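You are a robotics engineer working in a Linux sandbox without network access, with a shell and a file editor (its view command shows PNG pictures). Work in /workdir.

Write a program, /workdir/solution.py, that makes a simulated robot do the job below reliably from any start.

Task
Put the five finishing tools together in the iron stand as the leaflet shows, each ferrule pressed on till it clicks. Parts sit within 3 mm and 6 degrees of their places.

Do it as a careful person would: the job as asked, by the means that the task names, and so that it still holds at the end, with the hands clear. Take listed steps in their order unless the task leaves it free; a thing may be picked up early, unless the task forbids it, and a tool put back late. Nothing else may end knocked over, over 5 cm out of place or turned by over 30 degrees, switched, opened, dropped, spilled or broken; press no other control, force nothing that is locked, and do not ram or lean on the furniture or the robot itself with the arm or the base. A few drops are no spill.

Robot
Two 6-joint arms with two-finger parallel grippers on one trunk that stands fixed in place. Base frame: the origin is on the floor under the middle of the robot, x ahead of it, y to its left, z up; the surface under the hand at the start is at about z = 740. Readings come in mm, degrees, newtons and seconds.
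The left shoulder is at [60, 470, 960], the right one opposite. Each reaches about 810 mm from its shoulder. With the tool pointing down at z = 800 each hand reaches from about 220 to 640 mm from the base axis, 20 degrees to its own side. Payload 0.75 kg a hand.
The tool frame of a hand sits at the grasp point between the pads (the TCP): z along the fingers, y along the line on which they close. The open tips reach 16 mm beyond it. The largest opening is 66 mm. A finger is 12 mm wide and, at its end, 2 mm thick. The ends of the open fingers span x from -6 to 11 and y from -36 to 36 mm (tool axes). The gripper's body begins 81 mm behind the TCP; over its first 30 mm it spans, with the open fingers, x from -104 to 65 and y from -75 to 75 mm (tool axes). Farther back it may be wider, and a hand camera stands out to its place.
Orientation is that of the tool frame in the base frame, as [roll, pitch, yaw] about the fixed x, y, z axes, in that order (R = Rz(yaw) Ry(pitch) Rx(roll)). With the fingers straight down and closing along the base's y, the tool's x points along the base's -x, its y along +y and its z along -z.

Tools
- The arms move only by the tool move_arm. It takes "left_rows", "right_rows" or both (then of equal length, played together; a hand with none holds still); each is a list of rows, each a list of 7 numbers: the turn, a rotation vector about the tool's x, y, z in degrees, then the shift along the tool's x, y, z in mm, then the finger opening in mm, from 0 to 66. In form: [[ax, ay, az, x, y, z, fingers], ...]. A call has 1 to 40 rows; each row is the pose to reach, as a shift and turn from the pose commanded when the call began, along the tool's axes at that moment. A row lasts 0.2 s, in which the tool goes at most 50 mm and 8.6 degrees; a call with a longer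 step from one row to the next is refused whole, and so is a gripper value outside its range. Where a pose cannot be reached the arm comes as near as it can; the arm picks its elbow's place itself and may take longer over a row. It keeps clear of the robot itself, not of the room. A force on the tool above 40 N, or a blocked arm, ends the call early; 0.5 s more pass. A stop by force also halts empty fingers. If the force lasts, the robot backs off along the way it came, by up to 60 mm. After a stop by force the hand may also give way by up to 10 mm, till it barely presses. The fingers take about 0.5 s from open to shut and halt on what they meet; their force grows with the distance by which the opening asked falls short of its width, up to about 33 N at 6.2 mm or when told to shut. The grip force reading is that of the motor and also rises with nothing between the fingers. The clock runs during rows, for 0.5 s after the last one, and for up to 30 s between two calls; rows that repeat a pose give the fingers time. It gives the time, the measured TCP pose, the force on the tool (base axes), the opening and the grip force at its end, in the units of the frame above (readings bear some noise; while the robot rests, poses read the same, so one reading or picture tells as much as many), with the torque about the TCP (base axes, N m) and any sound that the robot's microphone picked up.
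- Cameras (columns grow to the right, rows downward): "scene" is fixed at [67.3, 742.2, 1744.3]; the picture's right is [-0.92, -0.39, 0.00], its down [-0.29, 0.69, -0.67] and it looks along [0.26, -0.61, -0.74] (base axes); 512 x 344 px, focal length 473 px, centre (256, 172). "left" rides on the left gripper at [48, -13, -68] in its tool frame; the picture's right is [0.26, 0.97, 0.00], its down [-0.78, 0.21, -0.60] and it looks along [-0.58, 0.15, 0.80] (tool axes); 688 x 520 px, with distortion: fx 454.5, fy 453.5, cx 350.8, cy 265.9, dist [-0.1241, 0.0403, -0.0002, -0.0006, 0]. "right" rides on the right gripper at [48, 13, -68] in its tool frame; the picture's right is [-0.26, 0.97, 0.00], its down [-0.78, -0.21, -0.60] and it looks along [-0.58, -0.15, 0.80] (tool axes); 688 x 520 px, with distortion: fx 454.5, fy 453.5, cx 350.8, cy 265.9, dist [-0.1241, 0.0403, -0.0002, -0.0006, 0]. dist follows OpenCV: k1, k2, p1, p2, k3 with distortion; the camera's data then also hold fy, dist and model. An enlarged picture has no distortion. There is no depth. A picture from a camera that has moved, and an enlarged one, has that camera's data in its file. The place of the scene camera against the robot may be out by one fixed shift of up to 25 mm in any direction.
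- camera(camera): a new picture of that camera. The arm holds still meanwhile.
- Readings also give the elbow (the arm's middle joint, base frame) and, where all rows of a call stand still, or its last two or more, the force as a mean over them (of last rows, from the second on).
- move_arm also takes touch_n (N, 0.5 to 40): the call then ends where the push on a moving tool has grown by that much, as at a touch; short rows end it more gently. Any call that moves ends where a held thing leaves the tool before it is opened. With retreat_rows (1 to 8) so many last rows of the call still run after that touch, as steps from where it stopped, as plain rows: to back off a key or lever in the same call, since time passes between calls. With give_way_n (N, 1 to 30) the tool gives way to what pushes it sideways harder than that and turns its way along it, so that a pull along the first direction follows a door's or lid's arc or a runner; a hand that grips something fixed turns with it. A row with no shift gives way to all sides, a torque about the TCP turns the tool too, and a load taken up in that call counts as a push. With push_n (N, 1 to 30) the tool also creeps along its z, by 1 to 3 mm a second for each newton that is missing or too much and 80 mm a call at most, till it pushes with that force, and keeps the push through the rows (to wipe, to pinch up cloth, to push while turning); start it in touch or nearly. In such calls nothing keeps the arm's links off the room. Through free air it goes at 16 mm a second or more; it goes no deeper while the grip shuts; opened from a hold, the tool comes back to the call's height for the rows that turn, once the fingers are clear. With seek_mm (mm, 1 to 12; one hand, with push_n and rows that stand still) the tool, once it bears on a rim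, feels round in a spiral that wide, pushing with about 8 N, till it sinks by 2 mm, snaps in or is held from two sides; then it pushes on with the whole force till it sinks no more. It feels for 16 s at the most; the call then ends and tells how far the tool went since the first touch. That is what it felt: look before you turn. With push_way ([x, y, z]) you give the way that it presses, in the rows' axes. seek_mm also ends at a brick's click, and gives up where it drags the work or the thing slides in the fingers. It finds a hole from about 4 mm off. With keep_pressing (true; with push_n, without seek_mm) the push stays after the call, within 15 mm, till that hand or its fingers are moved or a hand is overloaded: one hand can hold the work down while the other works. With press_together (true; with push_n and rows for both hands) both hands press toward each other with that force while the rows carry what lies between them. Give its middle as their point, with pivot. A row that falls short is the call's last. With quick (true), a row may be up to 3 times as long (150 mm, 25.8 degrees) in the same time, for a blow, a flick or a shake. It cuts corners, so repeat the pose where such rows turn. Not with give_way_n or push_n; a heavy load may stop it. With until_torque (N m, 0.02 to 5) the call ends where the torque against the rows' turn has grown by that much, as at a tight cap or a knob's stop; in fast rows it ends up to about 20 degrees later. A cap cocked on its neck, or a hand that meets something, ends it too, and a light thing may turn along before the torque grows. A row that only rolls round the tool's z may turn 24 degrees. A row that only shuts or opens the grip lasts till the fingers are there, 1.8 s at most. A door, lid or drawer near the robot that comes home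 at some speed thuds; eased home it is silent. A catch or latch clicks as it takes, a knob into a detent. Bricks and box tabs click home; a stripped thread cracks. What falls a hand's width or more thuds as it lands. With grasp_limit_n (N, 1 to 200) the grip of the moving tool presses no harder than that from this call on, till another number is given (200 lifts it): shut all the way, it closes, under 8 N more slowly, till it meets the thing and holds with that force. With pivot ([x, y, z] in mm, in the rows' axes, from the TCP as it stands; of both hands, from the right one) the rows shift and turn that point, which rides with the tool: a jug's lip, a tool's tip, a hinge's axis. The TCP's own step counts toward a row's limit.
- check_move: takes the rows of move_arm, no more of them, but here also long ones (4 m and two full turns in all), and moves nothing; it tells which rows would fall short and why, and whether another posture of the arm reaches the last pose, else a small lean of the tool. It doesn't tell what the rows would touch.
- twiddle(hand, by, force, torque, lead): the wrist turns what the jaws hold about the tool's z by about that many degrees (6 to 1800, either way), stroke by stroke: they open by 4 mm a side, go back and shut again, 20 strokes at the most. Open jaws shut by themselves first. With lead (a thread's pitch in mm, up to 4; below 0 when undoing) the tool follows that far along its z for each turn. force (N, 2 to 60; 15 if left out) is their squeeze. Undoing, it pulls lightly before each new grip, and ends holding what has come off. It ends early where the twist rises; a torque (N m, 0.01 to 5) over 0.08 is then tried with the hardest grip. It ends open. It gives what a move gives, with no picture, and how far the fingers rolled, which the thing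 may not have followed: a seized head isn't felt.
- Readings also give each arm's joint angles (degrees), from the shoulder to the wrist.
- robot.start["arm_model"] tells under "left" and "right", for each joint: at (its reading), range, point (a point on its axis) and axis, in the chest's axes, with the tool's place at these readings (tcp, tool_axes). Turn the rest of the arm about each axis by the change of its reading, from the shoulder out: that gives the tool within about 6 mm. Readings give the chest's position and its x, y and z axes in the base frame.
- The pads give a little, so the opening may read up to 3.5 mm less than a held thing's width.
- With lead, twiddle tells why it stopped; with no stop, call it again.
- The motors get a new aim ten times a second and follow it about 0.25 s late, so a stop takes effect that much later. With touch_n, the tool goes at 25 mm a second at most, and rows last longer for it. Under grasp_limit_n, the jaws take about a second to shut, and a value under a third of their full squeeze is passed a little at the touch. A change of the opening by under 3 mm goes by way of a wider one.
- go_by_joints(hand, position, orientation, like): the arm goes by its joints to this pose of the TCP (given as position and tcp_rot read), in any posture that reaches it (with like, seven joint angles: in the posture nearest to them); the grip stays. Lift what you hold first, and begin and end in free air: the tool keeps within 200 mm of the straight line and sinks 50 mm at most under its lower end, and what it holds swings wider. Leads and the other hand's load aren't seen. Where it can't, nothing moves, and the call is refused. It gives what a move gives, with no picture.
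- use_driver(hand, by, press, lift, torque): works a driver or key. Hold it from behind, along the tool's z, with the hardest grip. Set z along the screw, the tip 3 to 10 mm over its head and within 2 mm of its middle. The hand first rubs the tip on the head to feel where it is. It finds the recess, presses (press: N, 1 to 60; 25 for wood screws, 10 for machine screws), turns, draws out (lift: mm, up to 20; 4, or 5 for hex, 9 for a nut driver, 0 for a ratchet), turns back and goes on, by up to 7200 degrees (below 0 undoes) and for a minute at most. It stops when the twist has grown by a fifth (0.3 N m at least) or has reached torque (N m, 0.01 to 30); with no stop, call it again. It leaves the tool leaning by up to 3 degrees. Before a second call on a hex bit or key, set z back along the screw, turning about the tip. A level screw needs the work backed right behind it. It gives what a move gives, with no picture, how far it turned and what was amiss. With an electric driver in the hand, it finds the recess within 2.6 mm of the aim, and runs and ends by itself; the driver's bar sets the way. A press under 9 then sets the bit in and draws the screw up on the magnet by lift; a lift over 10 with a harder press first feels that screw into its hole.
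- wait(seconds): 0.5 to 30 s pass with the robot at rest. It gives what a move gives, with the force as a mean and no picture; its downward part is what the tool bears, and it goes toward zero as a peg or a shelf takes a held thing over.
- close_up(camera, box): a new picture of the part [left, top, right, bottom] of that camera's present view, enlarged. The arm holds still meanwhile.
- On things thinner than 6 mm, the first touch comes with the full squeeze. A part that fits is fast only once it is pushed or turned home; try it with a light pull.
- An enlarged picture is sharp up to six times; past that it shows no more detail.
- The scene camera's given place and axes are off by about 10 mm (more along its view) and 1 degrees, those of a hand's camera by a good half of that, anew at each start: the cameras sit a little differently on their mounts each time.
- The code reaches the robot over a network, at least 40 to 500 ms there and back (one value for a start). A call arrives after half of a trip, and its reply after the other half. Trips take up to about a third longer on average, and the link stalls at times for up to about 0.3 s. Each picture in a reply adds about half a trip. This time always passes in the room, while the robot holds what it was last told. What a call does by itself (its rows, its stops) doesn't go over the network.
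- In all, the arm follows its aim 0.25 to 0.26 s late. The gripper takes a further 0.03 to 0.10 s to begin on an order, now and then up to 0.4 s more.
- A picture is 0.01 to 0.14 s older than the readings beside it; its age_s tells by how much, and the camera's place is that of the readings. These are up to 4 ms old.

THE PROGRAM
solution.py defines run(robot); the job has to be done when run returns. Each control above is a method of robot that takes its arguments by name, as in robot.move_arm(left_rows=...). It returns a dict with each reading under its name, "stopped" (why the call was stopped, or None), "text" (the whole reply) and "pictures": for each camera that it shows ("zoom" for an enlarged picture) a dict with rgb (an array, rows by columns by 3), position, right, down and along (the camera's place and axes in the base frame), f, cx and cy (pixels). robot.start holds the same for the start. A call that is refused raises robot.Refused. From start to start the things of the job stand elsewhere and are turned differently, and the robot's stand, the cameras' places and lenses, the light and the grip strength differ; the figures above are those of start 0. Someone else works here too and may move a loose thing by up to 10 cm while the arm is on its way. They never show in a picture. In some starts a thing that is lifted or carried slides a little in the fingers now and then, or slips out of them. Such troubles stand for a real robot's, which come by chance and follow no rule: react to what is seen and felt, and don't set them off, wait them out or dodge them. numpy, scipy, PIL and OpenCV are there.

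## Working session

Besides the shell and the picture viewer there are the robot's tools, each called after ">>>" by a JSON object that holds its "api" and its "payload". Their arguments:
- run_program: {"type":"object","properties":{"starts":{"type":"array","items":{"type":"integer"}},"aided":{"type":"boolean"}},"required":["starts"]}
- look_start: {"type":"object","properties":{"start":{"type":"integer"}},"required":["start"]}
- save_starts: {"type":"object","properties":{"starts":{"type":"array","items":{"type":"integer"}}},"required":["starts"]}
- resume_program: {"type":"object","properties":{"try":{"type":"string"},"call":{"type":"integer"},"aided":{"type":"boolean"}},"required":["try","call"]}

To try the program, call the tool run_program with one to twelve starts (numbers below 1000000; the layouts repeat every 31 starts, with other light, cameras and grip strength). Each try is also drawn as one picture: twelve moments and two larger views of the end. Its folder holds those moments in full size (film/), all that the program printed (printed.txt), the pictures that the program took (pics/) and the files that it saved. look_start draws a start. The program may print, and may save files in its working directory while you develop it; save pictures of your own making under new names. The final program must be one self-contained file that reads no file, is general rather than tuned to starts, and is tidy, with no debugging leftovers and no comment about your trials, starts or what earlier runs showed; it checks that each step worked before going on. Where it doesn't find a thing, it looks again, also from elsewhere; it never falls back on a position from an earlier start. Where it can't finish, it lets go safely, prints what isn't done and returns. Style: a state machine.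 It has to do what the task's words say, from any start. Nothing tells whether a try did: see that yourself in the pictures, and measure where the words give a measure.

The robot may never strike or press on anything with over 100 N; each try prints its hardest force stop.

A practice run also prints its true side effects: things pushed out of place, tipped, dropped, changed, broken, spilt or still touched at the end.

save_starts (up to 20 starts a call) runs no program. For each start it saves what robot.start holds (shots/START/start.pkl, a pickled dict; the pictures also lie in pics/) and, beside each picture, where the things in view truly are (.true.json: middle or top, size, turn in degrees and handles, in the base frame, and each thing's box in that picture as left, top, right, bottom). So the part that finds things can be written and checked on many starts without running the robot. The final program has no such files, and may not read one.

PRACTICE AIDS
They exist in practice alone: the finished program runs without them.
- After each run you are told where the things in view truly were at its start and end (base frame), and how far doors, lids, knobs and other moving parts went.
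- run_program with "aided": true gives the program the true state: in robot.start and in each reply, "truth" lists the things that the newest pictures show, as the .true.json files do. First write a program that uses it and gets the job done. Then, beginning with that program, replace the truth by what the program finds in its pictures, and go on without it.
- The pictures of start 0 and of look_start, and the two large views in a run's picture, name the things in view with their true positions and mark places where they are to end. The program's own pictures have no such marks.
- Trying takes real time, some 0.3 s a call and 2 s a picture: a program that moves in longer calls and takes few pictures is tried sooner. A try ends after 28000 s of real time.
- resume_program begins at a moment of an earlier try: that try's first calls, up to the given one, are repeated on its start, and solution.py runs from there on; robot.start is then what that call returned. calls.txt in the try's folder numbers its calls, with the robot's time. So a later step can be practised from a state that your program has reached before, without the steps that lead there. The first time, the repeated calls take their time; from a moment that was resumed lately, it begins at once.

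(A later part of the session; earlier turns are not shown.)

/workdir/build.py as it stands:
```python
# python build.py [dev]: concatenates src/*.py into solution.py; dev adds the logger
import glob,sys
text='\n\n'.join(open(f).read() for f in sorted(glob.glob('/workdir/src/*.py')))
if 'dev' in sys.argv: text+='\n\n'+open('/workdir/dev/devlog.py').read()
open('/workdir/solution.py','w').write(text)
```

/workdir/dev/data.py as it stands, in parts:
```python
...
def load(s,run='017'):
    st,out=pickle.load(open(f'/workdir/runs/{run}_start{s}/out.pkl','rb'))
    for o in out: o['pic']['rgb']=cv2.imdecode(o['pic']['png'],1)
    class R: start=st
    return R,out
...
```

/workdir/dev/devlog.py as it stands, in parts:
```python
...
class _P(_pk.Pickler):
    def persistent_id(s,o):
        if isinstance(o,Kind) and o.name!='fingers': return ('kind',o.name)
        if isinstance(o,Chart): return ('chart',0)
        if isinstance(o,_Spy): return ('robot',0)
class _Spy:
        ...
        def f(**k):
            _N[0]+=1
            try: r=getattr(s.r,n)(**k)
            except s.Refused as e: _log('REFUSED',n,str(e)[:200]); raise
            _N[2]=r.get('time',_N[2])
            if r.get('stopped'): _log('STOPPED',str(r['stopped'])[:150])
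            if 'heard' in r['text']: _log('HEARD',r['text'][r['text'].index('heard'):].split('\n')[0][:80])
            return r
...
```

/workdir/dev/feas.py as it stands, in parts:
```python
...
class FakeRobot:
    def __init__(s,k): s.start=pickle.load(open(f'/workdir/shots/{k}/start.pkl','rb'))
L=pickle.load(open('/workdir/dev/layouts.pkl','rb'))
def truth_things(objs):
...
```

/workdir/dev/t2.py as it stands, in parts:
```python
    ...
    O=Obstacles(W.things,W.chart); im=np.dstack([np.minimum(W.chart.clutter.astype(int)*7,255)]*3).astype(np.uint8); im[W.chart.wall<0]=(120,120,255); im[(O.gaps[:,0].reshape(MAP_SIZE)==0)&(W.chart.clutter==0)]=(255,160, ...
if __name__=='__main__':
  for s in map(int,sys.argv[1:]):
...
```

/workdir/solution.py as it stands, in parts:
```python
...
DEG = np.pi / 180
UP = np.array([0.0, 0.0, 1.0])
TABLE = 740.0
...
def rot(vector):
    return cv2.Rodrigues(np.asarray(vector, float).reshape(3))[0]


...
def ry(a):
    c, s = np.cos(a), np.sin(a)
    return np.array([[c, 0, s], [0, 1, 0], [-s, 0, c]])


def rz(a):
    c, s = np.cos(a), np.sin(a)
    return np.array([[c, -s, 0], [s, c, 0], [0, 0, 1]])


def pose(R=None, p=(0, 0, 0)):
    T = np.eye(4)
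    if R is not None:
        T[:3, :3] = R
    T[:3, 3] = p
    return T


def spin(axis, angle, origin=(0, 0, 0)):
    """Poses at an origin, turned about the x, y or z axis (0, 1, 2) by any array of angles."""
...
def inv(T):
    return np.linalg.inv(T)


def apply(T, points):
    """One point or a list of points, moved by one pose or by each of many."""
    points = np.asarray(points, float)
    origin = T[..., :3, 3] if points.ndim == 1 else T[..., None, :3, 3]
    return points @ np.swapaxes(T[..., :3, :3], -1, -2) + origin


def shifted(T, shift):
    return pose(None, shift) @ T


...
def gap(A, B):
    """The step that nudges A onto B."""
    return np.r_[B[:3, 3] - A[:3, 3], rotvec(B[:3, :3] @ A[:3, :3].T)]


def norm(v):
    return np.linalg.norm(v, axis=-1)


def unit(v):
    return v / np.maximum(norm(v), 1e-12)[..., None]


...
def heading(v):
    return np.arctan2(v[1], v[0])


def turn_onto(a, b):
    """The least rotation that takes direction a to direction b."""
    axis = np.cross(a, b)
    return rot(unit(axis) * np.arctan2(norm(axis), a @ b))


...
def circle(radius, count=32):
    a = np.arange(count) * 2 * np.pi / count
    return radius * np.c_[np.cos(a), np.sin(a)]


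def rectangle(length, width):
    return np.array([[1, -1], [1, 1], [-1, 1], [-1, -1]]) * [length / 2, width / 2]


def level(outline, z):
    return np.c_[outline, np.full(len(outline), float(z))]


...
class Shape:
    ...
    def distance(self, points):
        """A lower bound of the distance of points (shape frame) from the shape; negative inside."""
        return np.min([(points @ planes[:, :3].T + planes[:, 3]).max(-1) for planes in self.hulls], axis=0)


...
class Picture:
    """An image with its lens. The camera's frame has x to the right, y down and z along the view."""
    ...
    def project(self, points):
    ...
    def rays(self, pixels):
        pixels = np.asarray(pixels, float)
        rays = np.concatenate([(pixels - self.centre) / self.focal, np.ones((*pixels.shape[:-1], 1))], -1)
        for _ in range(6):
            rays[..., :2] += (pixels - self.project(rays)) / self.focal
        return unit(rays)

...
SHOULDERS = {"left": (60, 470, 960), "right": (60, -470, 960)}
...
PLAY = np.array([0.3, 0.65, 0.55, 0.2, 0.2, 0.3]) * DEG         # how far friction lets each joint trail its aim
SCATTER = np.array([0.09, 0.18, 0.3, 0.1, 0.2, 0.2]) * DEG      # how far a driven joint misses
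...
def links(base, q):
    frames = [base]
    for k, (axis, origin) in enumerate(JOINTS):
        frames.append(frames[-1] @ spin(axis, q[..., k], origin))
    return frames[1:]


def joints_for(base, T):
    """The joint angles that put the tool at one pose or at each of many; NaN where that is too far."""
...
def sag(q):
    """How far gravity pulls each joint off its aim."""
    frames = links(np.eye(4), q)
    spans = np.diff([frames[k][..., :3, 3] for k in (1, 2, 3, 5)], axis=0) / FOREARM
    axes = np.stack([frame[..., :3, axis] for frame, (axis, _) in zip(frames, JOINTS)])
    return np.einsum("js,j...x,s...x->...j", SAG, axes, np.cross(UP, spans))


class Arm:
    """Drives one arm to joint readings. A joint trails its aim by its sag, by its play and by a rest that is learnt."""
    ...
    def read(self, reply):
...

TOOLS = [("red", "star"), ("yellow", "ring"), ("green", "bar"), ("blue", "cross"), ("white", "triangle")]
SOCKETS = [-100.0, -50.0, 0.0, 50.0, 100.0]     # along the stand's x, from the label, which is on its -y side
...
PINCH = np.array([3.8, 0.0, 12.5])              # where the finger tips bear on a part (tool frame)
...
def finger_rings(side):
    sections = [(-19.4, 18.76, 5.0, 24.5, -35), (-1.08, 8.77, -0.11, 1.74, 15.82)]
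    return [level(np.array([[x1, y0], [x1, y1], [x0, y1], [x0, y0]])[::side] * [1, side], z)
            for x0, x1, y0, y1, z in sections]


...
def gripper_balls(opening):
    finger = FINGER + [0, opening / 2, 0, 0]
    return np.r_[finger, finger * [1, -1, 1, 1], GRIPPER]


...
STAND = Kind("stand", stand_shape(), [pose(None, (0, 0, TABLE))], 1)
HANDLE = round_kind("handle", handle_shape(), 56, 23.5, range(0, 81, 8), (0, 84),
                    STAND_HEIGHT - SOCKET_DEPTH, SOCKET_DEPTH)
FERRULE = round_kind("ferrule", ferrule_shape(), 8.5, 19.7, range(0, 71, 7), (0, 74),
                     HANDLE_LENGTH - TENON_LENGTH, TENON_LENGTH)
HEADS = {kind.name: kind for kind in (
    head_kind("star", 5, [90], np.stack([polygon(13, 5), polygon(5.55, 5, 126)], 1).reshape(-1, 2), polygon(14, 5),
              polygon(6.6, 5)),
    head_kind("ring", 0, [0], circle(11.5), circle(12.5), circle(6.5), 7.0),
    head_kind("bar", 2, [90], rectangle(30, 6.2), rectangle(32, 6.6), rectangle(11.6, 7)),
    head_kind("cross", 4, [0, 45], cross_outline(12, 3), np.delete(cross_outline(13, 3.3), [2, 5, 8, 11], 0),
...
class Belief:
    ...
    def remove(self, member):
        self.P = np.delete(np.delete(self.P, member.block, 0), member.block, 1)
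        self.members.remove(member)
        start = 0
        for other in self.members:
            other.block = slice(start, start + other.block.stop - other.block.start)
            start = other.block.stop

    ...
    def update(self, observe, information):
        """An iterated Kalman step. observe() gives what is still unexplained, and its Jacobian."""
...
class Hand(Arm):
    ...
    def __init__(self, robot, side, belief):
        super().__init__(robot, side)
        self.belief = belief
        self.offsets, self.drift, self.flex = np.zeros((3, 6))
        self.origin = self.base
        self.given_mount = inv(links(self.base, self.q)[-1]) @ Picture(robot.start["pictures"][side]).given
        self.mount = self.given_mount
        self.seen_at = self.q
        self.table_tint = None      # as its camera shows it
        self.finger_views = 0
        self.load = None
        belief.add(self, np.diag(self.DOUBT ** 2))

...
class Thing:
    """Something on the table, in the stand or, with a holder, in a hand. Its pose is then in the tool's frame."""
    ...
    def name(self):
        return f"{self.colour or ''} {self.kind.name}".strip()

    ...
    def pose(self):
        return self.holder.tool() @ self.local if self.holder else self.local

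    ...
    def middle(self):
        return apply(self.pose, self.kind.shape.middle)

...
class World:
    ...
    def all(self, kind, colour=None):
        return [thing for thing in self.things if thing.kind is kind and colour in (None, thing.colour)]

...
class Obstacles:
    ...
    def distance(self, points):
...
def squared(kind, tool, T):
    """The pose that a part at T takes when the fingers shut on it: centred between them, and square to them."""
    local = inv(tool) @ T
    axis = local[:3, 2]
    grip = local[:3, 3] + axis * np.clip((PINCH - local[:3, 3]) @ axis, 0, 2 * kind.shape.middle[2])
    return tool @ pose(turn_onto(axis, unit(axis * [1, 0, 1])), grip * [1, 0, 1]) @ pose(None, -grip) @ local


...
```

```bash
cd /workdir; python - <<'E'
p='dev/devlog.py'; s=open(p).read()
s=s.replace("        if isinstance(o,Chart)","        if isinstance(o,type) and o.__module__==__name__: return ('class',o.__name__)\n        if isinstance(o,Chart)")
open(p,'w').write(s)
E
cat > dev/mock.py <<'E'
# crude stand-in for the simulator: ideal arms with noise, flat shaded pictures, toy contacts. For finding logic faults only.
import sys,os,pickle,runpy,numpy as np,cv2
G=runpy.run_path('/workdir/solution.py'); globals().update({k:v for k,v in G.items() if not k.startswith('_') and k!='run'})
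L=pickle.load(open('/workdir/dev/layouts.pkl','rb'))
RGB=dict(red=(150,35,20),yellow=(170,125,10),green=(40,95,35),blue=(25,60,100),white=(175,160,135))
class Mock:
    class Refused(Exception): pass
    def __init__(s,k,drops=(),moves=(),slides=()):
        s.start=pickle.load(open(f'/workdir/shots/{k}/start.pkl','rb')); s.rng=np.random.default_rng(k); s.t=0; s.held=None; s.n=0; s.drops,s.moves,s.slides=set(drops),set(moves),set(slides); s.picks=0; s.since=0
        s.arms={d:Arm(s,d) for d in SHOULDERS}; s.mount={d:inv(links(a.base,a.q)[-1])@Picture(s.start['pictures'][d]).given for d,a in s.arms.items()}; s.things=[]; s.heard=''
        for o in L[k%31]:
            n=o['name']; c=np.array(o['centre']); y=o['yaw']*DEG
            if 'stand' in n: s.things.append(Thing(STAND,pose(rz(y),[*c[:2],TABLE])))
            elif 'handle' in n: s.things.append(Thing(HANDLE,pose(None,[*c[:2],TABLE]),n.split()[0]))
            elif n=='ferrule': s.things.append(Thing(FERRULE,pose(None,[*c[:2],TABLE])))
            elif 'head' in n:
                kd=HEADS[n.split()[0]]; s.things.append(Thing(kd,spin(2,y-np.pi/2,(*c[:2],0))@kd.rests[0]))
        while sum(t.kind is FERRULE for t in s.things)<5: s.things.append(Thing(FERRULE,pose(None,[260,300+30*len(s.things)%90,TABLE])))
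        s.wall=max(615,max(t.middle[0] for t in s.things if -130<t.middle[1]<220)+35)
    def tool(s,d): return links(s.arms[d].base,s.arms[d].q)[-1]
    def reply(s,stopped=None):
        s.t+=1; r=dict(time=s.t,stopped=stopped,text=s.heard); s.heard=''
        for d,a in s.arms.items():
            T=s.tool(d); r.update({f'{d}_position':T[:3,3],f'{d}_tcp_rot':Rotation.from_matrix(T[:3,:3]).as_euler('xyz',degrees=True),f'{d}_grip_width':a.width,f'{d}_ft_force':np.zeros(3),f'{d}_joint angles':np.insert(a.q*a.signs/DEG,2,0)})
        return r
    def mouths(s,t):
        if t.kind is HANDLE: return [s.things[0].pose@pose(None,(x,0,34)) for x in SOCKETS]
        return [u.pose@pose(None,(0,0,90)) for u in s.things if u.kind is HANDLE]
    def drive(s,d,aim,noise):
        a=s.arms[d]; c=joints_for(a.base,aim)
        if not np.isfinite(c).all(): print('UNREACHABLE'); return
        c=c+sag(c)+noise*SCATTER*s.rng.normal(size=6); old=a.q; a.q=np.clip(a.q,c-PLAY,c+PLAY)
        if s.held and s.held[0]==d:
            t=s.held[1]; T=s.tool(d)@s.held[2]; floor=TABLE-(t.kind.shape.corners@T[2,:3]).min(); fix=np.zeros(3)
            for M in s.mouths(t):
                off=(T-M)[:3,3]; was=(t.local-M)[2,3]
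                if norm(off[:2])<12 and off[2]<0:
                    if was<-.05 or norm(off[:2])<{HANDLE:2.,FERRULE:.7}.get(t.kind,1.2):
                        floor=M[2,3]-t.kind.depth; fix[:2]=-off[:2]*.7
                        if t.kind is FERRULE and T[2,3]<floor-1 and not t.clicked: t.clicked=True; s.heard='heard: snap'
                    else: floor=M[2,3]
            fix[2]=max(floor-T[2,3],0)
            if fix.any(): a.q=joints_for(a.base,shifted(s.tool(d),fix))
            t.local=s.tool(d)@s.held[2]
    def settle(s,t,fall=False):
        T=t.local
        for M in s.mouths(t):
            if norm((T-M)[:2,3])<2.5 and T[2,3]<M[2,3]:
                R=turn_onto(T[:3,2],UP)@T[:3,:3]; t.local=pose(rz(s.rng.normal()*2.5*DEG)@R,[*M[:2,3],T[2,3] if t.kind is FERRULE and not t.clicked else M[2,3]-t.kind.depth]); return
        if fall: t.local=spin(2,s.rng.uniform(0,6.3),(*s.free(t.middle[:2]),0))@t.kind.rests[1 if t.kind in(HANDLE,FERRULE) else 0]; return
        opts=[spin(2,heading(T[:3,2]) if abs(r[2,2])<.9 else 0,(*t.middle[:2],0))@r for r in t.kind.rests]; t.local=min(opts,key=lambda o:abs(o[2,2]-T[2,2]))
    def free(s,p):
        for i in range(999):
            c=p+s.rng.normal(size=2)*(30+i/4)
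            if 260<c[0]<s.things[0].pose[0,3]-40 and all(u.kind.shape.distance(apply(inv(u.pose),np.r_[c,748]))>55 for u in s.things): break
        return c
    def go_by_joints(s,hand,position,orientation,like):
        a=s.arms[hand]; a.aim=pose(Rotation.from_euler('xyz',orientation,degrees=True).as_matrix(),position); s.drive(hand,a.aim,1); return s.reply()
    def move_arm(s,**k):
        (key,rows),=k.items(); d=key[:-5]; a=s.arms[d]; A=a.aim; assert len(rows)<=40
        for i,r in enumerate(rows):
            new=A@pose(rot(np.array(r[:3])*DEG),r[3:6]); g=gap(a.aim,new); assert norm(g[:3])<50 and norm(g[3:])<8.6*DEG and 0<=r[6]<=66
            if norm(g)>1e-3: s.drive(d,new,1)
            a.aim=new; T=s.tool(d)
            if s.held and s.held[0]==d:
                s.since+=1
                if r[6]>0: t=s.held[1]; s.held=None; s.settle(t); a.width=r[6]
                elif s.since==25 and s.picks in s.drops: t=s.held[1]; s.held=None; s.settle(t,True); a.width=0; return s.reply('left the tool')
                elif s.since==28 and s.picks in s.slides: s.held[2]=pose(ry(.12),PINCH+[1,0,1.5])@pose(None,-PINCH)@s.held[2]
            else:
                a.width=r[6]
                for t in s.things[1:]:
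                    p=apply(inv(t.pose)@T,PINCH)
                    if r[6]==0 and norm(p[:2])<6 and abs(p[2]-t.kind.grip)<8:
                        t.local=squared(t.kind,T,t.pose); s.held=[d,t,inv(T)@t.pose]; a.width=t.kind.width-1.5; s.picks+=1; s.since=0; break
                    if s.picks in s.moves and r[6]<66 and norm(apply(T,[0,0,65])-t.middle)<25 and t.pose[2,3]<748 and norm(t.middle[:2]-s.things[0].middle[:2])>0: s.moves.remove(s.picks); t.local=shifted(t.local,np.r_[s.free(t.middle[:2])-t.middle[:2],0])
            B=gripper_balls(a.width); Pn=apply(T,B[:,:3])
            for t in s.things:
                if not(s.held and s.held[1] is t) and norm(t.middle-T[:3,3])<250:
                    m=(t.kind.shape.distance(apply(inv(t.pose),Pn))-B[:,3]*.7).min()
                    if m<-2.5: print('  touch',t.name,round(m,1),'call',s.t)
        return s.reply()
    def camera(s,camera,box=None):
        D=dict(s.start['pictures'][camera]); C=s.tool(camera)@s.mount[camera]; D.update(position=C[:3,3],right=C[:3,0],down=C[:3,1],along=C[:3,2])
        if box:
            z=688/(box[2]-box[0]); m=Picture(D).rays(np.array([box[0]+box[2],box[1]+box[3]])/2); D.pop('dist'); D.pop('fy'); D['f']*=z; D['cx'],D['cy']=np.array([344,260])-m[:2]/m[2]*D['f']
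        P=Picture(D); im=np.zeros((520,688,3),np.uint8); im[:]=(145,156,124); faces=[]; I=inv(C)
        def face(X,col,order=0):
            Y=apply(I,X)
            if (Y[:,2]>.45*norm(Y)).all(): faces.append((norm(Y.mean(0))+order,P.project(Y),col))
        for y in range(-200,230,25):
            for z in range(0,250,25): face(np.array([[s.wall+.25*(z+b),y+a,TABLE+z+b] for a,b in((0,0),(26,0),(26,26),(0,26))]),(215,200,178),500)
        def skin(T,rings,col,cap=None,order=0):
            R=apply(T,np.array(rings).reshape(-1,3)).reshape(len(rings),-1,3); A=np.roll(R,-1,1)
            for i in range(len(R)-1):
                N=unit(np.cross(A[i+1]-R[i],R[i+1]-A[i]))
                for j in np.flatnonzero(((C[:3,3]-R[i])*N).sum(1)>0): face(np.array([R[i,j],A[i,j],A[i+1,j],R[i+1,j]]),tuple(np.array(col)*(.72+.22*N[j,2]+.08*N[j,0])),order)
        def tube(T,prof,col,order=0): skin(T,[level(circle(r,24),z) for r,z in prof],col,order=order)
        for t in s.things:
            T=t.pose
            if t.kind is STAND:
                skin(T,[level(rectangle(250,48),2.8),level(rectangle(250,48),33.5),level(rectangle(0,0),33.5)],(85,75,68),order=300)
                for x in SOCKETS: face(apply(T,level(circle(12.4)+[x,0],32.8)),(20,18,15),150)
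                if apply(inv(T),C[:3,3])[1]<-24: face(apply(T,[[-119,-24,10],[-79,-24,10],[-79,-24,28],[-119,-24,28]]),(170,160,140),150)
            elif t.kind is HANDLE:
                lo=max(0,774-T[2,3]) if s.things[0].kind.shape.distance(apply(inv(s.things[0].pose),T[:3,3]))<0 else 0
                tube(T,[(0,lo)]+[(11.8,z) for z in np.linspace(lo,52,7)]+[(11.3,60),(10.25,67),(9.9,71),(9.9,76.6),(7.5,76.6)],RGB[t.colour],5); tube(T,[(7.5,76.6),(7.5,90),(3.37,90)],(235,178,118),1.5); tube(T,[(3.37,90),(0,90)],(70,40,20),1.5)
            elif t.kind is FERRULE: tube(T,[(7.73,0),(9.84,0),(9.84,7),(9.84,13.5)],(150,145,125)); tube(T,[(9.84,13.5),(7.73,13.5)],(235,228,200)); tube(T,[(7.73,13.5),(7.73,7),(7.73,0)],(90,88,75),2)
            else:
                gold=(205,150,40); top=max([20 if norm((T-M)[:2,3])<2 and T[2,3]<M[2,3]-19 else 0 for M in s.mouths(t)])
                tube(T,([] if top else [(0,.25),(1.1,.25),(2.7,1.8),(2.95,3),(2.95,11),(2.95,20)])+[(6.5,20),(6.5,29),(6.5,38)],gold); fl=t.kind.shape.pieces[2]; skin(T,[*fl.reshape(3,-1,3),fl[-len(fl)//3:]*[0,0,1]],(170,120,25),order=2)
                for pc in t.kind.shape.pieces[3:]:
                    r=pc.reshape(2,-1,3); r=r if t.name not in('star','cross') else r[:,::-1]; skin(T,[r[0],r[1]],(150,105,20),order=-3)
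                    if apply(inv(T),C[:3,3])[2]>51: face(apply(T,r[1][:-1] if t.name in('ring','bar','triangle') else r[1]),(235,180,60),-12)
                if t.name=='ring' and apply(inv(T),C[:3,3])[2]>51: face(apply(T,level(circle(7),51)),(140,100,20),-13)
        for sd in(1,-1):
            a,b=[r+[0,sd*s.arms[camera].width/2,0] for r in finger_rings(sd)]; skin(s.tool(camera),[*np.linspace(a,b,9),b.mean(0)+0*b],(40,32,20))
        big=cv2.resize(im,None,fx=2,fy=2)
        for _,u,col in sorted(faces,key=lambda f:-f[0]):
            if abs(u).max()<2e4: cv2.fillPoly(big,[np.round(((u+.5)*2-.5)*16).astype(np.int32)],tuple(map(float,col)),cv2.LINE_8,4)
        D['rgb']=cv2.resize(big,(688,520),interpolation=cv2.INTER_AREA); return dict(text='',stopped=None,pictures={'zoom' if box else camera:D})
    def close_up(s,camera,box):
        assert 0<=box[0]<box[2]<=688 and 0<=box[1]<box[3]<=520,box; return s.camera(camera,box)
if __name__=='__main__':
    k=int(sys.argv[1]); d=f'/workdir/tmp/mock{k}'; os.system(f'rm -rf {d}'); os.makedirs(d); os.chdir(d)
    M=Mock(k,*[eval(a) for a in sys.argv[2:]]); G['run'](M); S=inv(M.things[0].pose)
    print(k,'calls',M.t,' '.join(f'{t.name.split()[0]}{np.round((S@t.pose)[:3,3]).astype(int).tolist()}' for t in M.things[1:]))
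E
python build.py dev; export OMP_NUM_THREADS=1; timeout 500 python dev/mock.py 9; grep -v ' pic' tmp/mock9/log.txt | tail -40
```

```text
  touch star -3.8 call 613
  touch star -4.1 call 613
  touch star -3.3 call 615
  touch star -4.2 call 616
  touch star -3.9 call 617
  touch star -4.2 call 618
  touch star -4.3 call 619
  touch star -4.3 call 620
  touch star -4.3 call 621
  touch star -4.3 call 621
  touch star -4.1 call 622
  touch star -3.7 call 622
  touch star -2.9 call 622
  touch star -4.0 call 623
  touch star -3.9 call 623
9 calls 733 red[-100, 0, 10] star[-100, 0, 80] yellow[-50, 0, 10] ring[-50, 0, 80] green[0, 0, 10] bar[0, 0, 80] blue[50, 0, 10] cross[50, 0, 80] white[100, 0, 10] triangle[100, 0, 80] ferrule[100, 0, 87] ferrule[-50, 0, 87] ferrule[50, 0, 87] ferrule[0, 0, 87] ferrule[-100, 0, 87]
[882 t717 c81]   press 5.0 went 2.7 [-0.2 -0.1 -7.5  0.4 -0.2  0.3] F [0.0 0.0 0.0]
[883 t718 c81]   press 5.0 went 3.1 [-0.2 -0.0 -4.4  0.5  0.1  0.3] F [0.0 0.0 0.0]
[884 t719 c81]   press 5.0 went 4.6 [-0.1 -0.2  0.2  0.4  0.2  0.2] F [0.0 0.0 0.0]
[885 t720 c81]   press 2.5 went 0.0 [-0.0  0.3  0.2  0.8 -0.4  0.6] F [0.0 0.0 0.0]
[891 t726 c81] CHECK 
[893 t726 c82]   fault the white tool's triangle None [   0.1    0.0   -0.4   -0.2   -0.3 -117.5]
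[893 t726 c82] CHOOSE 
[893 t726 c82] REVIEW 
[909 t732 c87]   fault the red tool's handle None [-0.2 -0.1 -0.6 -0.0  0.6 82.0]
[909 t732 c87]   fault the yellow tool's handle None [-0.1  0.0  0.1 -0.0 -0.0 74.9]
[909 t732 c87]   fault the green tool's handle None [-0.2 -0.0 -0.2 -0.0  0.1 44.7]
[909 t732 c87]   fault the blue tool's handle None [ -0.2   0.0  -0.2  -0.0  -0.0 -16.3]
[909 t732 c87]   fault the white tool's handle None [ -0.2  -0.0  -0.0  -0.0   0.1 125.7]
[909 t732 c87]   fault the red tool's ferrule None [ -0.2  -0.3  -0.6   0.9   0.5 108.8]
[909 t732 c87]   fault the yellow tool's ferrule None [  0.1   0.0  -0.3  -0.2  -0.1 140.3]
[909 t732 c87]   fault the green tool's ferrule None [ -0.0   0.1  -0.1   0.1  -0.1 151.2]
[909 t732 c87]   fault the blue tool's ferrule None [   0.1    0.0   -0.1   -0.0    0.0 -152.7]
[909 t732 c87]   fault the white tool's ferrule None [ 0.0  0.0 -0.2  0.1  0.0 71.0]
[909 t732 c87]   fault the red tool's star None [  -0.4   -0.3    0.3   -0.3   -0.5 -141.2]
[909 t732 c87]   fault the yellow tool's ring None [  0.0   0.0  -0.3  -0.0   0.0 103.1]
[909 t732 c87]   fault the green tool's bar None [  0.0   0.0  -0.1   0.2   0.1 177.9]
[909 t732 c87]   fault the blue tool's cross None [ 0.0  0.0 -0.1  0.1  0.1 92.6]
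[909 t732 c87]   fault the white tool's triangle None [   0.0   -0.1   -0.2   -0.0   -0.2 -117.3]
[909 t732 c87] FINISH 
[910 t733 c88]   fault the red tool's handle None [-0.2 -0.1 -0.6 -0.0  0.6 82.0]
[910 t733 c88]   fault the yellow tool's handle None [-0.1  0.0  0.1 -0.0 -0.0 74.9]
[910 t733 c88]   fault the green tool's handle None [-0.2 -0.0 -0.2 -0.0  0.1 44.7]
[910 t733 c88]   fault the blue tool's handle None [ -0.2   0.0  -0.2  -0.0  -0.0 -16.3]
[910 t733 c88]   fault the white tool's handle None [ -0.2  -0.0  -0.0  -0.0   0.1 125.7]
[910 t733 c88]   fault the red tool's ferrule None [ -0.2  -0.3  -0.6   0.9   0.5 108.8]
[910 t733 c88]   fault the yellow tool's ferrule None [  0.1   0.0  -0.3  -0.2  -0.1 140.3]
[910 t733 c88]   fault the green tool's ferrule None [ -0.0   0.1  -0.1   0.1  -0.1 151.2]
[910 t733 c88]   fault the blue tool's ferrule None [   0.1    0.0   -0.1   -0.0    0.0 -152.7]
[910 t733 c88]   fault the white tool's ferrule None [ 0.0  0.0 -0.2  0.1  0.0 71.0]
[910 t733 c88]   fault the red tool's star None [  -0.4   -0.3    0.3   -0.3   -0.5 -141.2]
[910 t733 c88]   fault the yellow tool's ring None [  0.0   0.0  -0.3  -0.0   0.0 103.1]
[910 t733 c88]   fault the green tool's bar None [  0.0   0.0  -0.1   0.2   0.1 177.9]
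[910 t733 c88]   fault the blue tool's cross None [ 0.0  0.0 -0.1  0.1  0.1 92.6]
[910 t733 c88]   fault the white tool's triangle None [   0.0   -0.1   -0.2   -0.0   -0.2 -117.3]
[910 t733 c88] END
```

```bash
cd /workdir; ls; wc -l src/*.py solution.py
```

```text
build.py
dev
pics
runs
shots
solution.py
src
start0
tmp
   107 src/a_math.py
    87 src/b_shape.py
   142 src/c_view.py
   162 src/d_arm.py
   163 src/e_models.py
   177 src/f_belief.py
   248 src/g_fit.py
   328 src/h_find.py
   249 src/i_plan.py
   278 src/j_skill.py
   363 src/k_job.py
  2393 solution.py
  4697 total
```

```bash
cd /workdir; cat src/a_math.py src/b_shape.py src/c_view.py
```

```text
import itertools
from functools import cached_property, lru_cache
from types import SimpleNamespace

import cv2
import numpy as np
from scipy.spatial import ConvexHull
from scipy.spatial.transform import Rotation

DEG = np.pi / 180
UP = np.array([0.0, 0.0, 1.0])
TABLE = 740.0


# ---------------------------------------------------------------------------------------------------------------------
# Rigid motions (4 x 4 matrices, mm and radians)
# ---------------------------------------------------------------------------------------------------------------------

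def rot(vector):
    return cv2.Rodrigues(np.asarray(vector, float).reshape(3))[0]


def rotvec(R):
    angle = np.arccos(np.clip((np.trace(R) - 1) / 2, -1, 1))
    if angle > 3.0:
        return cv2.Rodrigues(np.ascontiguousarray(R))[0].ravel()
    return np.array([R[2, 1] - R[1, 2], R[0, 2] - R[2, 0], R[1, 0] - R[0, 1]]) / (2 * np.sinc(angle / np.pi))


def rx(a):
    c, s = np.cos(a), np.sin(a)
    return np.array([[1, 0, 0], [0, c, -s], [0, s, c]])


def ry(a):
    c, s = np.cos(a), np.sin(a)
    return np.array([[c, 0, s], [0, 1, 0], [-s, 0, c]])


def rz(a):
    c, s = np.cos(a), np.sin(a)
    return np.array([[c, -s, 0], [s, c, 0], [0, 0, 1]])


def pose(R=None, p=(0, 0, 0)):
    T = np.eye(4)
    if R is not None:
        T[:3, :3] = R
    T[:3, 3] = p
    return T


def spin(axis, angle, origin=(0, 0, 0)):
    """Poses at an origin, turned about the x, y or z axis (0, 1, 2) by any array of angles."""
    i, j = (axis + 1) % 3, (axis + 2) % 3
    T = np.zeros((*np.shape(angle), 4, 4)) + pose(None, origin)
    T[..., i, i] = T[..., j, j] = np.cos(angle)
    T[..., j, i] = np.sin(angle)
    T[..., i, j] = -T[..., j, i]
    return T


def inv(T):
    return np.linalg.inv(T)


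def apply(T, points):
    """One point or a list of points, moved by one pose or by each of many."""
    points = np.asarray(points, float)
    origin = T[..., :3, 3] if points.ndim == 1 else T[..., None, :3, 3]
    return points @ np.swapaxes(T[..., :3, :3], -1, -2) + origin


def shifted(T, shift):
    return pose(None, shift) @ T


def nudged(T, step):
    """T shifted by step[:3] and turned about its own origin by step[3:], both in the axes of its parent."""
    return pose(rot(step[3:]) @ T[:3, :3], T[:3, 3] + step[:3])


def gap(A, B):
    """The step that nudges A onto B."""
    return np.r_[B[:3, 3] - A[:3, 3], rotvec(B[:3, :3] @ A[:3, :3].T)]


def norm(v):
    return np.linalg.norm(v, axis=-1)


def unit(v):
    return v / np.maximum(norm(v), 1e-12)[..., None]


def wrap(angle, period=2 * np.pi):
    return (angle + period / 2) % period - period / 2


def heading(v):
    return np.arctan2(v[1], v[0])


def turn_onto(a, b):
    """The least rotation that takes direction a to direction b."""
    axis = np.cross(a, b)
    return rot(unit(axis) * np.arctan2(norm(axis), a @ b))
# ---------------------------------------------------------------------------------------------------------------------
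# Shapes: the edges that a camera sees, and convex hulls that hide things and bump into things
# ---------------------------------------------------------------------------------------------------------------------

def circle(radius, count=32):
    a = np.arange(count) * 2 * np.pi / count
    return radius * np.c_[np.cos(a), np.sin(a)]


def rectangle(length, width):
    return np.array([[1, -1], [1, 1], [-1, 1], [-1, -1]]) * [length / 2, width / 2]


def level(outline, z):
    return np.c_[outline, np.full(len(outline), float(z))]


def hull_planes(points):
    planes = ConvexHull(points).equations
    return planes[np.unique(np.round(planes, 4), axis=0, return_index=True)[1]]


class Shape:
    def __init__(self):
        self.edges = np.zeros((0, 13))      # start, end, the normals of the two faces, 1 for a crease that shows
        self.hulls = []                     # each as its planes
        self.pieces = []                    # the same hulls, as their corners
        self.corners = np.zeros((0, 3))

    def add_edges(self, start, end, face1, face2, crease):
        rows = np.c_[start, end, face1, face2, np.broadcast_to(crease, len(start))]
        for row in rows[norm(end - start) > 1e-6]:
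            cuts = np.linspace(row[:3], row[3:6], int(norm(row[3:6] - row[:3]) / 12) + 2)
            self.edges = np.r_[self.edges, np.c_[cuts[:-1], cuts[1:], np.tile(row[6:], (len(cuts) - 1, 1))]]

    def loft(self, rings, creases=()):
        """A skin through level rings of equally many points, with two flat ends."""
        rings = np.array(rings)
        ahead = np.roll(rings, -1, 1)
        faces = unit(np.cross(ahead[1:] - rings[:-1], rings[1:] - ahead[:-1]))
        ends = [np.tile(UP * c, (rings.shape[1], 1)) for c in (-1, 1)]
        bands = [ends[0], *faces, ends[1]]
        for i, ring in enumerate(rings):
            self.add_edges(ring, ahead[i], bands[i], bands[i + 1], i in creases)
        for i, face in enumerate(faces):
            self.add_edges(rings[i], rings[i + 1], face, np.roll(face, 1, 0), False)
        return self

    def turned(self, profile, creases=()):
        return self.loft([level(circle(r), z) for r, z in profile], creases)

    def rim(self, radius, z, centre=(0, 0), facing=1, wall=1e-3):
        """The rim of a hole in a level face; with a wall, it also shows from within the hole."""
        ring = level(circle(radius) + centre, z)
        face = np.tile(UP * facing, (len(ring), 1))
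        self.add_edges(ring, np.roll(ring, -1, 0), face, face * (1 - wall) - level(circle(wall), 0), True)
        return self

    def solid(self, *rings):
        points = np.concatenate(rings)
        self.hulls.append(hull_planes(points))
        self.pieces.append(points)
        self.corners = np.r_[self.corners, points]
        self.middle = (self.corners.min(0) + self.corners.max(0)) / 2
        self.radius = norm(self.corners - self.middle).max()
        return self

    def turned_solid(self, profile):
        return self.solid(*[level(circle(r, 16), z) for r, z in profile])

    def hides(self, eye, points, grow):
        """Which of the points (shape frame) lie behind or inside the shape, grown by so many mm."""
        hidden = np.zeros(len(points), bool)
        rays = points - eye
        nearest = eye + rays * np.clip(rays @ (self.middle - eye) / (rays ** 2).sum(1), 0, 1)[:, None]
        near = np.flatnonzero(norm(nearest - self.middle) < self.radius + abs(grow))
        for planes in self.hulls if len(near) else ():
            rate = rays[near] @ planes[:, :3].T
            cross = (grow - planes[:, :3] @ eye - planes[:, 3]) / np.where(abs(rate) < 1e-9, 1e-9, rate)
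            enter = np.where(rate < 0, cross, 0).max(1)
            leave = np.where(rate >= 0, cross, 1).min(1)
            hidden[near] |= (enter < leave) & (enter < 1) & (leave > 0)
        return hidden

    def distance(self, points):
        """A lower bound of the distance of points (shape frame) from the shape; negative inside."""
        return np.min([(points @ planes[:, :3].T + planes[:, 3]).max(-1) for planes in self.hulls], axis=0)
# ---------------------------------------------------------------------------------------------------------------------
# Pictures
# ---------------------------------------------------------------------------------------------------------------------

PAINTS = ["other", "table", "red", "green", "blue", "yellow", "white", "wood", "dark"]      # brass counts as yellow
TABLE_TINT = np.array([-0.07, -0.23, 5.05])


def sample(image, pixels, blend=cv2.INTER_LINEAR):
    """The image's values at an array of (column, row) positions."""
    flat = np.ascontiguousarray(pixels, np.float32).reshape(-1, 2)
    count = len(flat)
    grid = np.r_[flat, np.zeros((256 - count % 256, 2), np.float32)].reshape(-1, 256, 2)
    values = cv2.remap(image, grid, None, blend, borderMode=cv2.BORDER_REPLICATE)
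    return values.reshape(-1, *image.shape[2:])[:count].reshape(*pixels.shape[:-1], *image.shape[2:])


def edge_field(tone):
    """Each pixel's edge as a vector at twice the angle of its normal, nearly 1 long for a clear edge."""
    gx, gy = (cv2.Sobel(tone, -1, *order, scale=1 / 8) for order in ((1, 0), (0, 1)))
    ones = np.ones((1, 3))
    field = np.dstack([cv2.transform(gx * gx - gy * gy, ones), cv2.transform(2 * gx * gy, ones)])
    return field / (cv2.transform(gx * gx + gy * gy, ones) + 16)[..., None]


def doubled(normals):
    return np.c_[normals[:, 0] ** 2 - normals[:, 1] ** 2, 2 * normals[:, 0] * normals[:, 1]].astype(np.float32)


def tints(rgb):
    """Each pixel as the logarithms of red over green, of blue over green and of green."""
    logs = np.log(cv2.GaussianBlur(rgb.astype(np.float32), (0, 0), 0.9) + 4)
    return cv2.transform(logs, np.array([[1.0, -1, 0], [0, -1, 1], [0, 1, 0]]))


def table_tint(tint, guess, reach):
    """The table's tint in a picture: the commonest one near a guess."""
    some = tint[::5, ::5].reshape(-1, 3)
    some = some[some[:, 2] > 4]
    for radius in np.geomspace(reach, 0.025, 4):
        near = some[norm((some[:, :2] - guess[:2]) * [1, 0.7]) < radius]
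        if len(near) < 400:
            break
        guess = np.median(near, axis=0)
    return guess


def paints(tint):
    """Each pixel's index in PAINTS, from its tint less the table's."""
    a, b, light = np.moveaxis(tint, -1, 0)
    grey = (a > 0.05) & (a < 0.22) & (b > -0.17)
    warm = (a > 0.17) & (a < 0.5)
    rules = {"table": (abs(a) <= 0.05) & (b > -0.14) & (b < 0.055) & (light > -1.1),
             "red": (a > 0.55) & (b < -0.2), "green": (a < -0.2) & (b < -0.25), "blue": (a < -0.12) & (b > 0.25),
             "yellow": warm & (b < -0.48) & (light > -1.25), "white": grey & (light > -0.5),
             "wood": warm & (b < -0.02) & (light > -0.45), "dark": light < -0.5}
    return np.select(list(rules.values()), [PAINTS.index(name) for name in rules]).astype(np.uint8)


class Picture:
    """An image with its lens. The camera's frame has x to the right, y down and z along the view."""

    def __init__(self, data):
        self.rgb = np.ascontiguousarray(data["rgb"])
        self.size = np.array(self.rgb.shape[1::-1])
        self.focal = np.array([data["f"], data.get("fy", data["f"])])
        self.centre = np.array([data["cx"], data["cy"]]) - 0.5
        self.dist = np.array(data.get("dist", np.zeros(5)), float)
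        u, _, v = np.linalg.svd(np.c_[data["right"], data["down"], data["along"]])
        self.given = pose(u @ v, data["position"])
        self.data = data

    @cached_property
    def tone(self):
        return np.sqrt(cv2.GaussianBlur(self.rgb.astype(np.float32), (0, 0), 0.7) + 6) * 16

    @cached_property
    def half(self):
        lens = {key: self.data[key] / 2 for key in ("f", "fy", "cx", "cy") if key in self.data}
        return Picture({**self.data, **lens, "rgb": cv2.resize(self.rgb, None, None, 0.5, 0.5, cv2.INTER_AREA)})

    def halved(self, times):
        return self.half.halved(times - 1) if times else self

    def project(self, points):
        flat = points[..., :2] / np.maximum(points[..., 2:], 1.0)
        x, y = flat[..., 0], flat[..., 1]
        k1, k2, p1, p2, _ = self.dist
        r2 = x * x + y * y
        gain = 1 + k1 * r2 + k2 * r2 * r2
        bent = np.stack([x * gain + 2 * p1 * x * y + p2 * (r2 + 2 * x * x),
                         y * gain + 2 * p2 * x * y + p1 * (r2 + 2 * y * y)], -1)
        return bent * self.focal + self.centre

    def rays(self, pixels):
        pixels = np.asarray(pixels, float)
        rays = np.concatenate([(pixels - self.centre) / self.focal, np.ones((*pixels.shape[:-1], 1))], -1)
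        for _ in range(6):
            rays[..., :2] += (pixels - self.project(rays)) / self.focal
        return unit(rays)

    def inside(self, pixels, border=3):
        return ((pixels > border) & (pixels < self.size - 1 - border)).all(-1)

    def outline(self, shape, T, spacing, exact=True):
        """Points on the edges that show of a shape at pose T (camera frame): (shape frame), pixels, pixel normals."""
        eye = inv(T)[:3, 3]
        e = shape.edges
        facing1, facing2 = (((eye - e[:, :3]) * e[:, k:k + 3]).sum(1) > 0 for k in (6, 9))
        e = e[(facing1 != facing2) | (facing1 & (e[:, 12] > 0))]
        a, b = apply(T, e[:, :3]), apply(T, e[:, 3:6])
        ua, ub = self.project(a), self.project(b)
        length = norm(ub - ua) * (np.minimum(a[:, 2], b[:, 2]) > 15) * (self.inside(ua, -60) | self.inside(ub, -60))
        ends = np.cumsum(length)
        total = length.sum()
        marks = np.arange(spacing / 2, total, max(spacing, total / 260))
        i = np.searchsorted(ends, marks)
        points = e[i, 3:6] + ((ends[i] - marks) / length[i])[:, None] * (e[i, :3] - e[i, 3:6])
        pixels = self.project(apply(T, points))
        normals = unit(ub[i] - ua[i])[:, ::-1] * [1, -1]
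        outward = self.project(apply(T, points + 0.2 * (e[i, 6:9] + e[i, 9:12]))) - pixels
        normals *= np.where((outward * normals).sum(1) < 0, -1, 1)[:, None]
        keep = self.inside(pixels)
        if exact:
            keep &= ~shape.hides(eye, points, -0.25)
        return points[keep], pixels[keep], normals[keep]

    def edge_profile(self, pixels, normals, reach):
        """How strongly the colour changes at each whole step from -reach to reach along the normals."""
        steps = np.arange(-reach - 1, reach + 2)[None, :, None] * normals[:, None]
        along = normals[:, None, ::-1] * [1, -1]
        line = sum(sample(self.tone, pixels[:, None] + steps + k * along) for k in (-1.2, 0, 1.2)) / 3
        return norm(line[:, 2:] - line[:, :-2]) / 2

    def edge_candidates(self, pixels, normals, reach, count=4):
        """The strongest edges near each pixel: their offsets along the normal, and their strengths."""
        s = self.edge_profile(pixels, normals, reach)
        left, mid, right = s[:, :-2], s[:, 1:-1], s[:, 2:]
        peaks = np.where((mid > left) & (mid >= right), mid, 0)
        offsets = np.arange(1 - reach, reach) + 0.5 * (right - left) / np.maximum(2 * mid - left - right, 1e-3)
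        best = np.argsort(-peaks, 1)[:, :count]
        return np.take_along_axis(offsets, best, 1), np.take_along_axis(peaks, best, 1)
```

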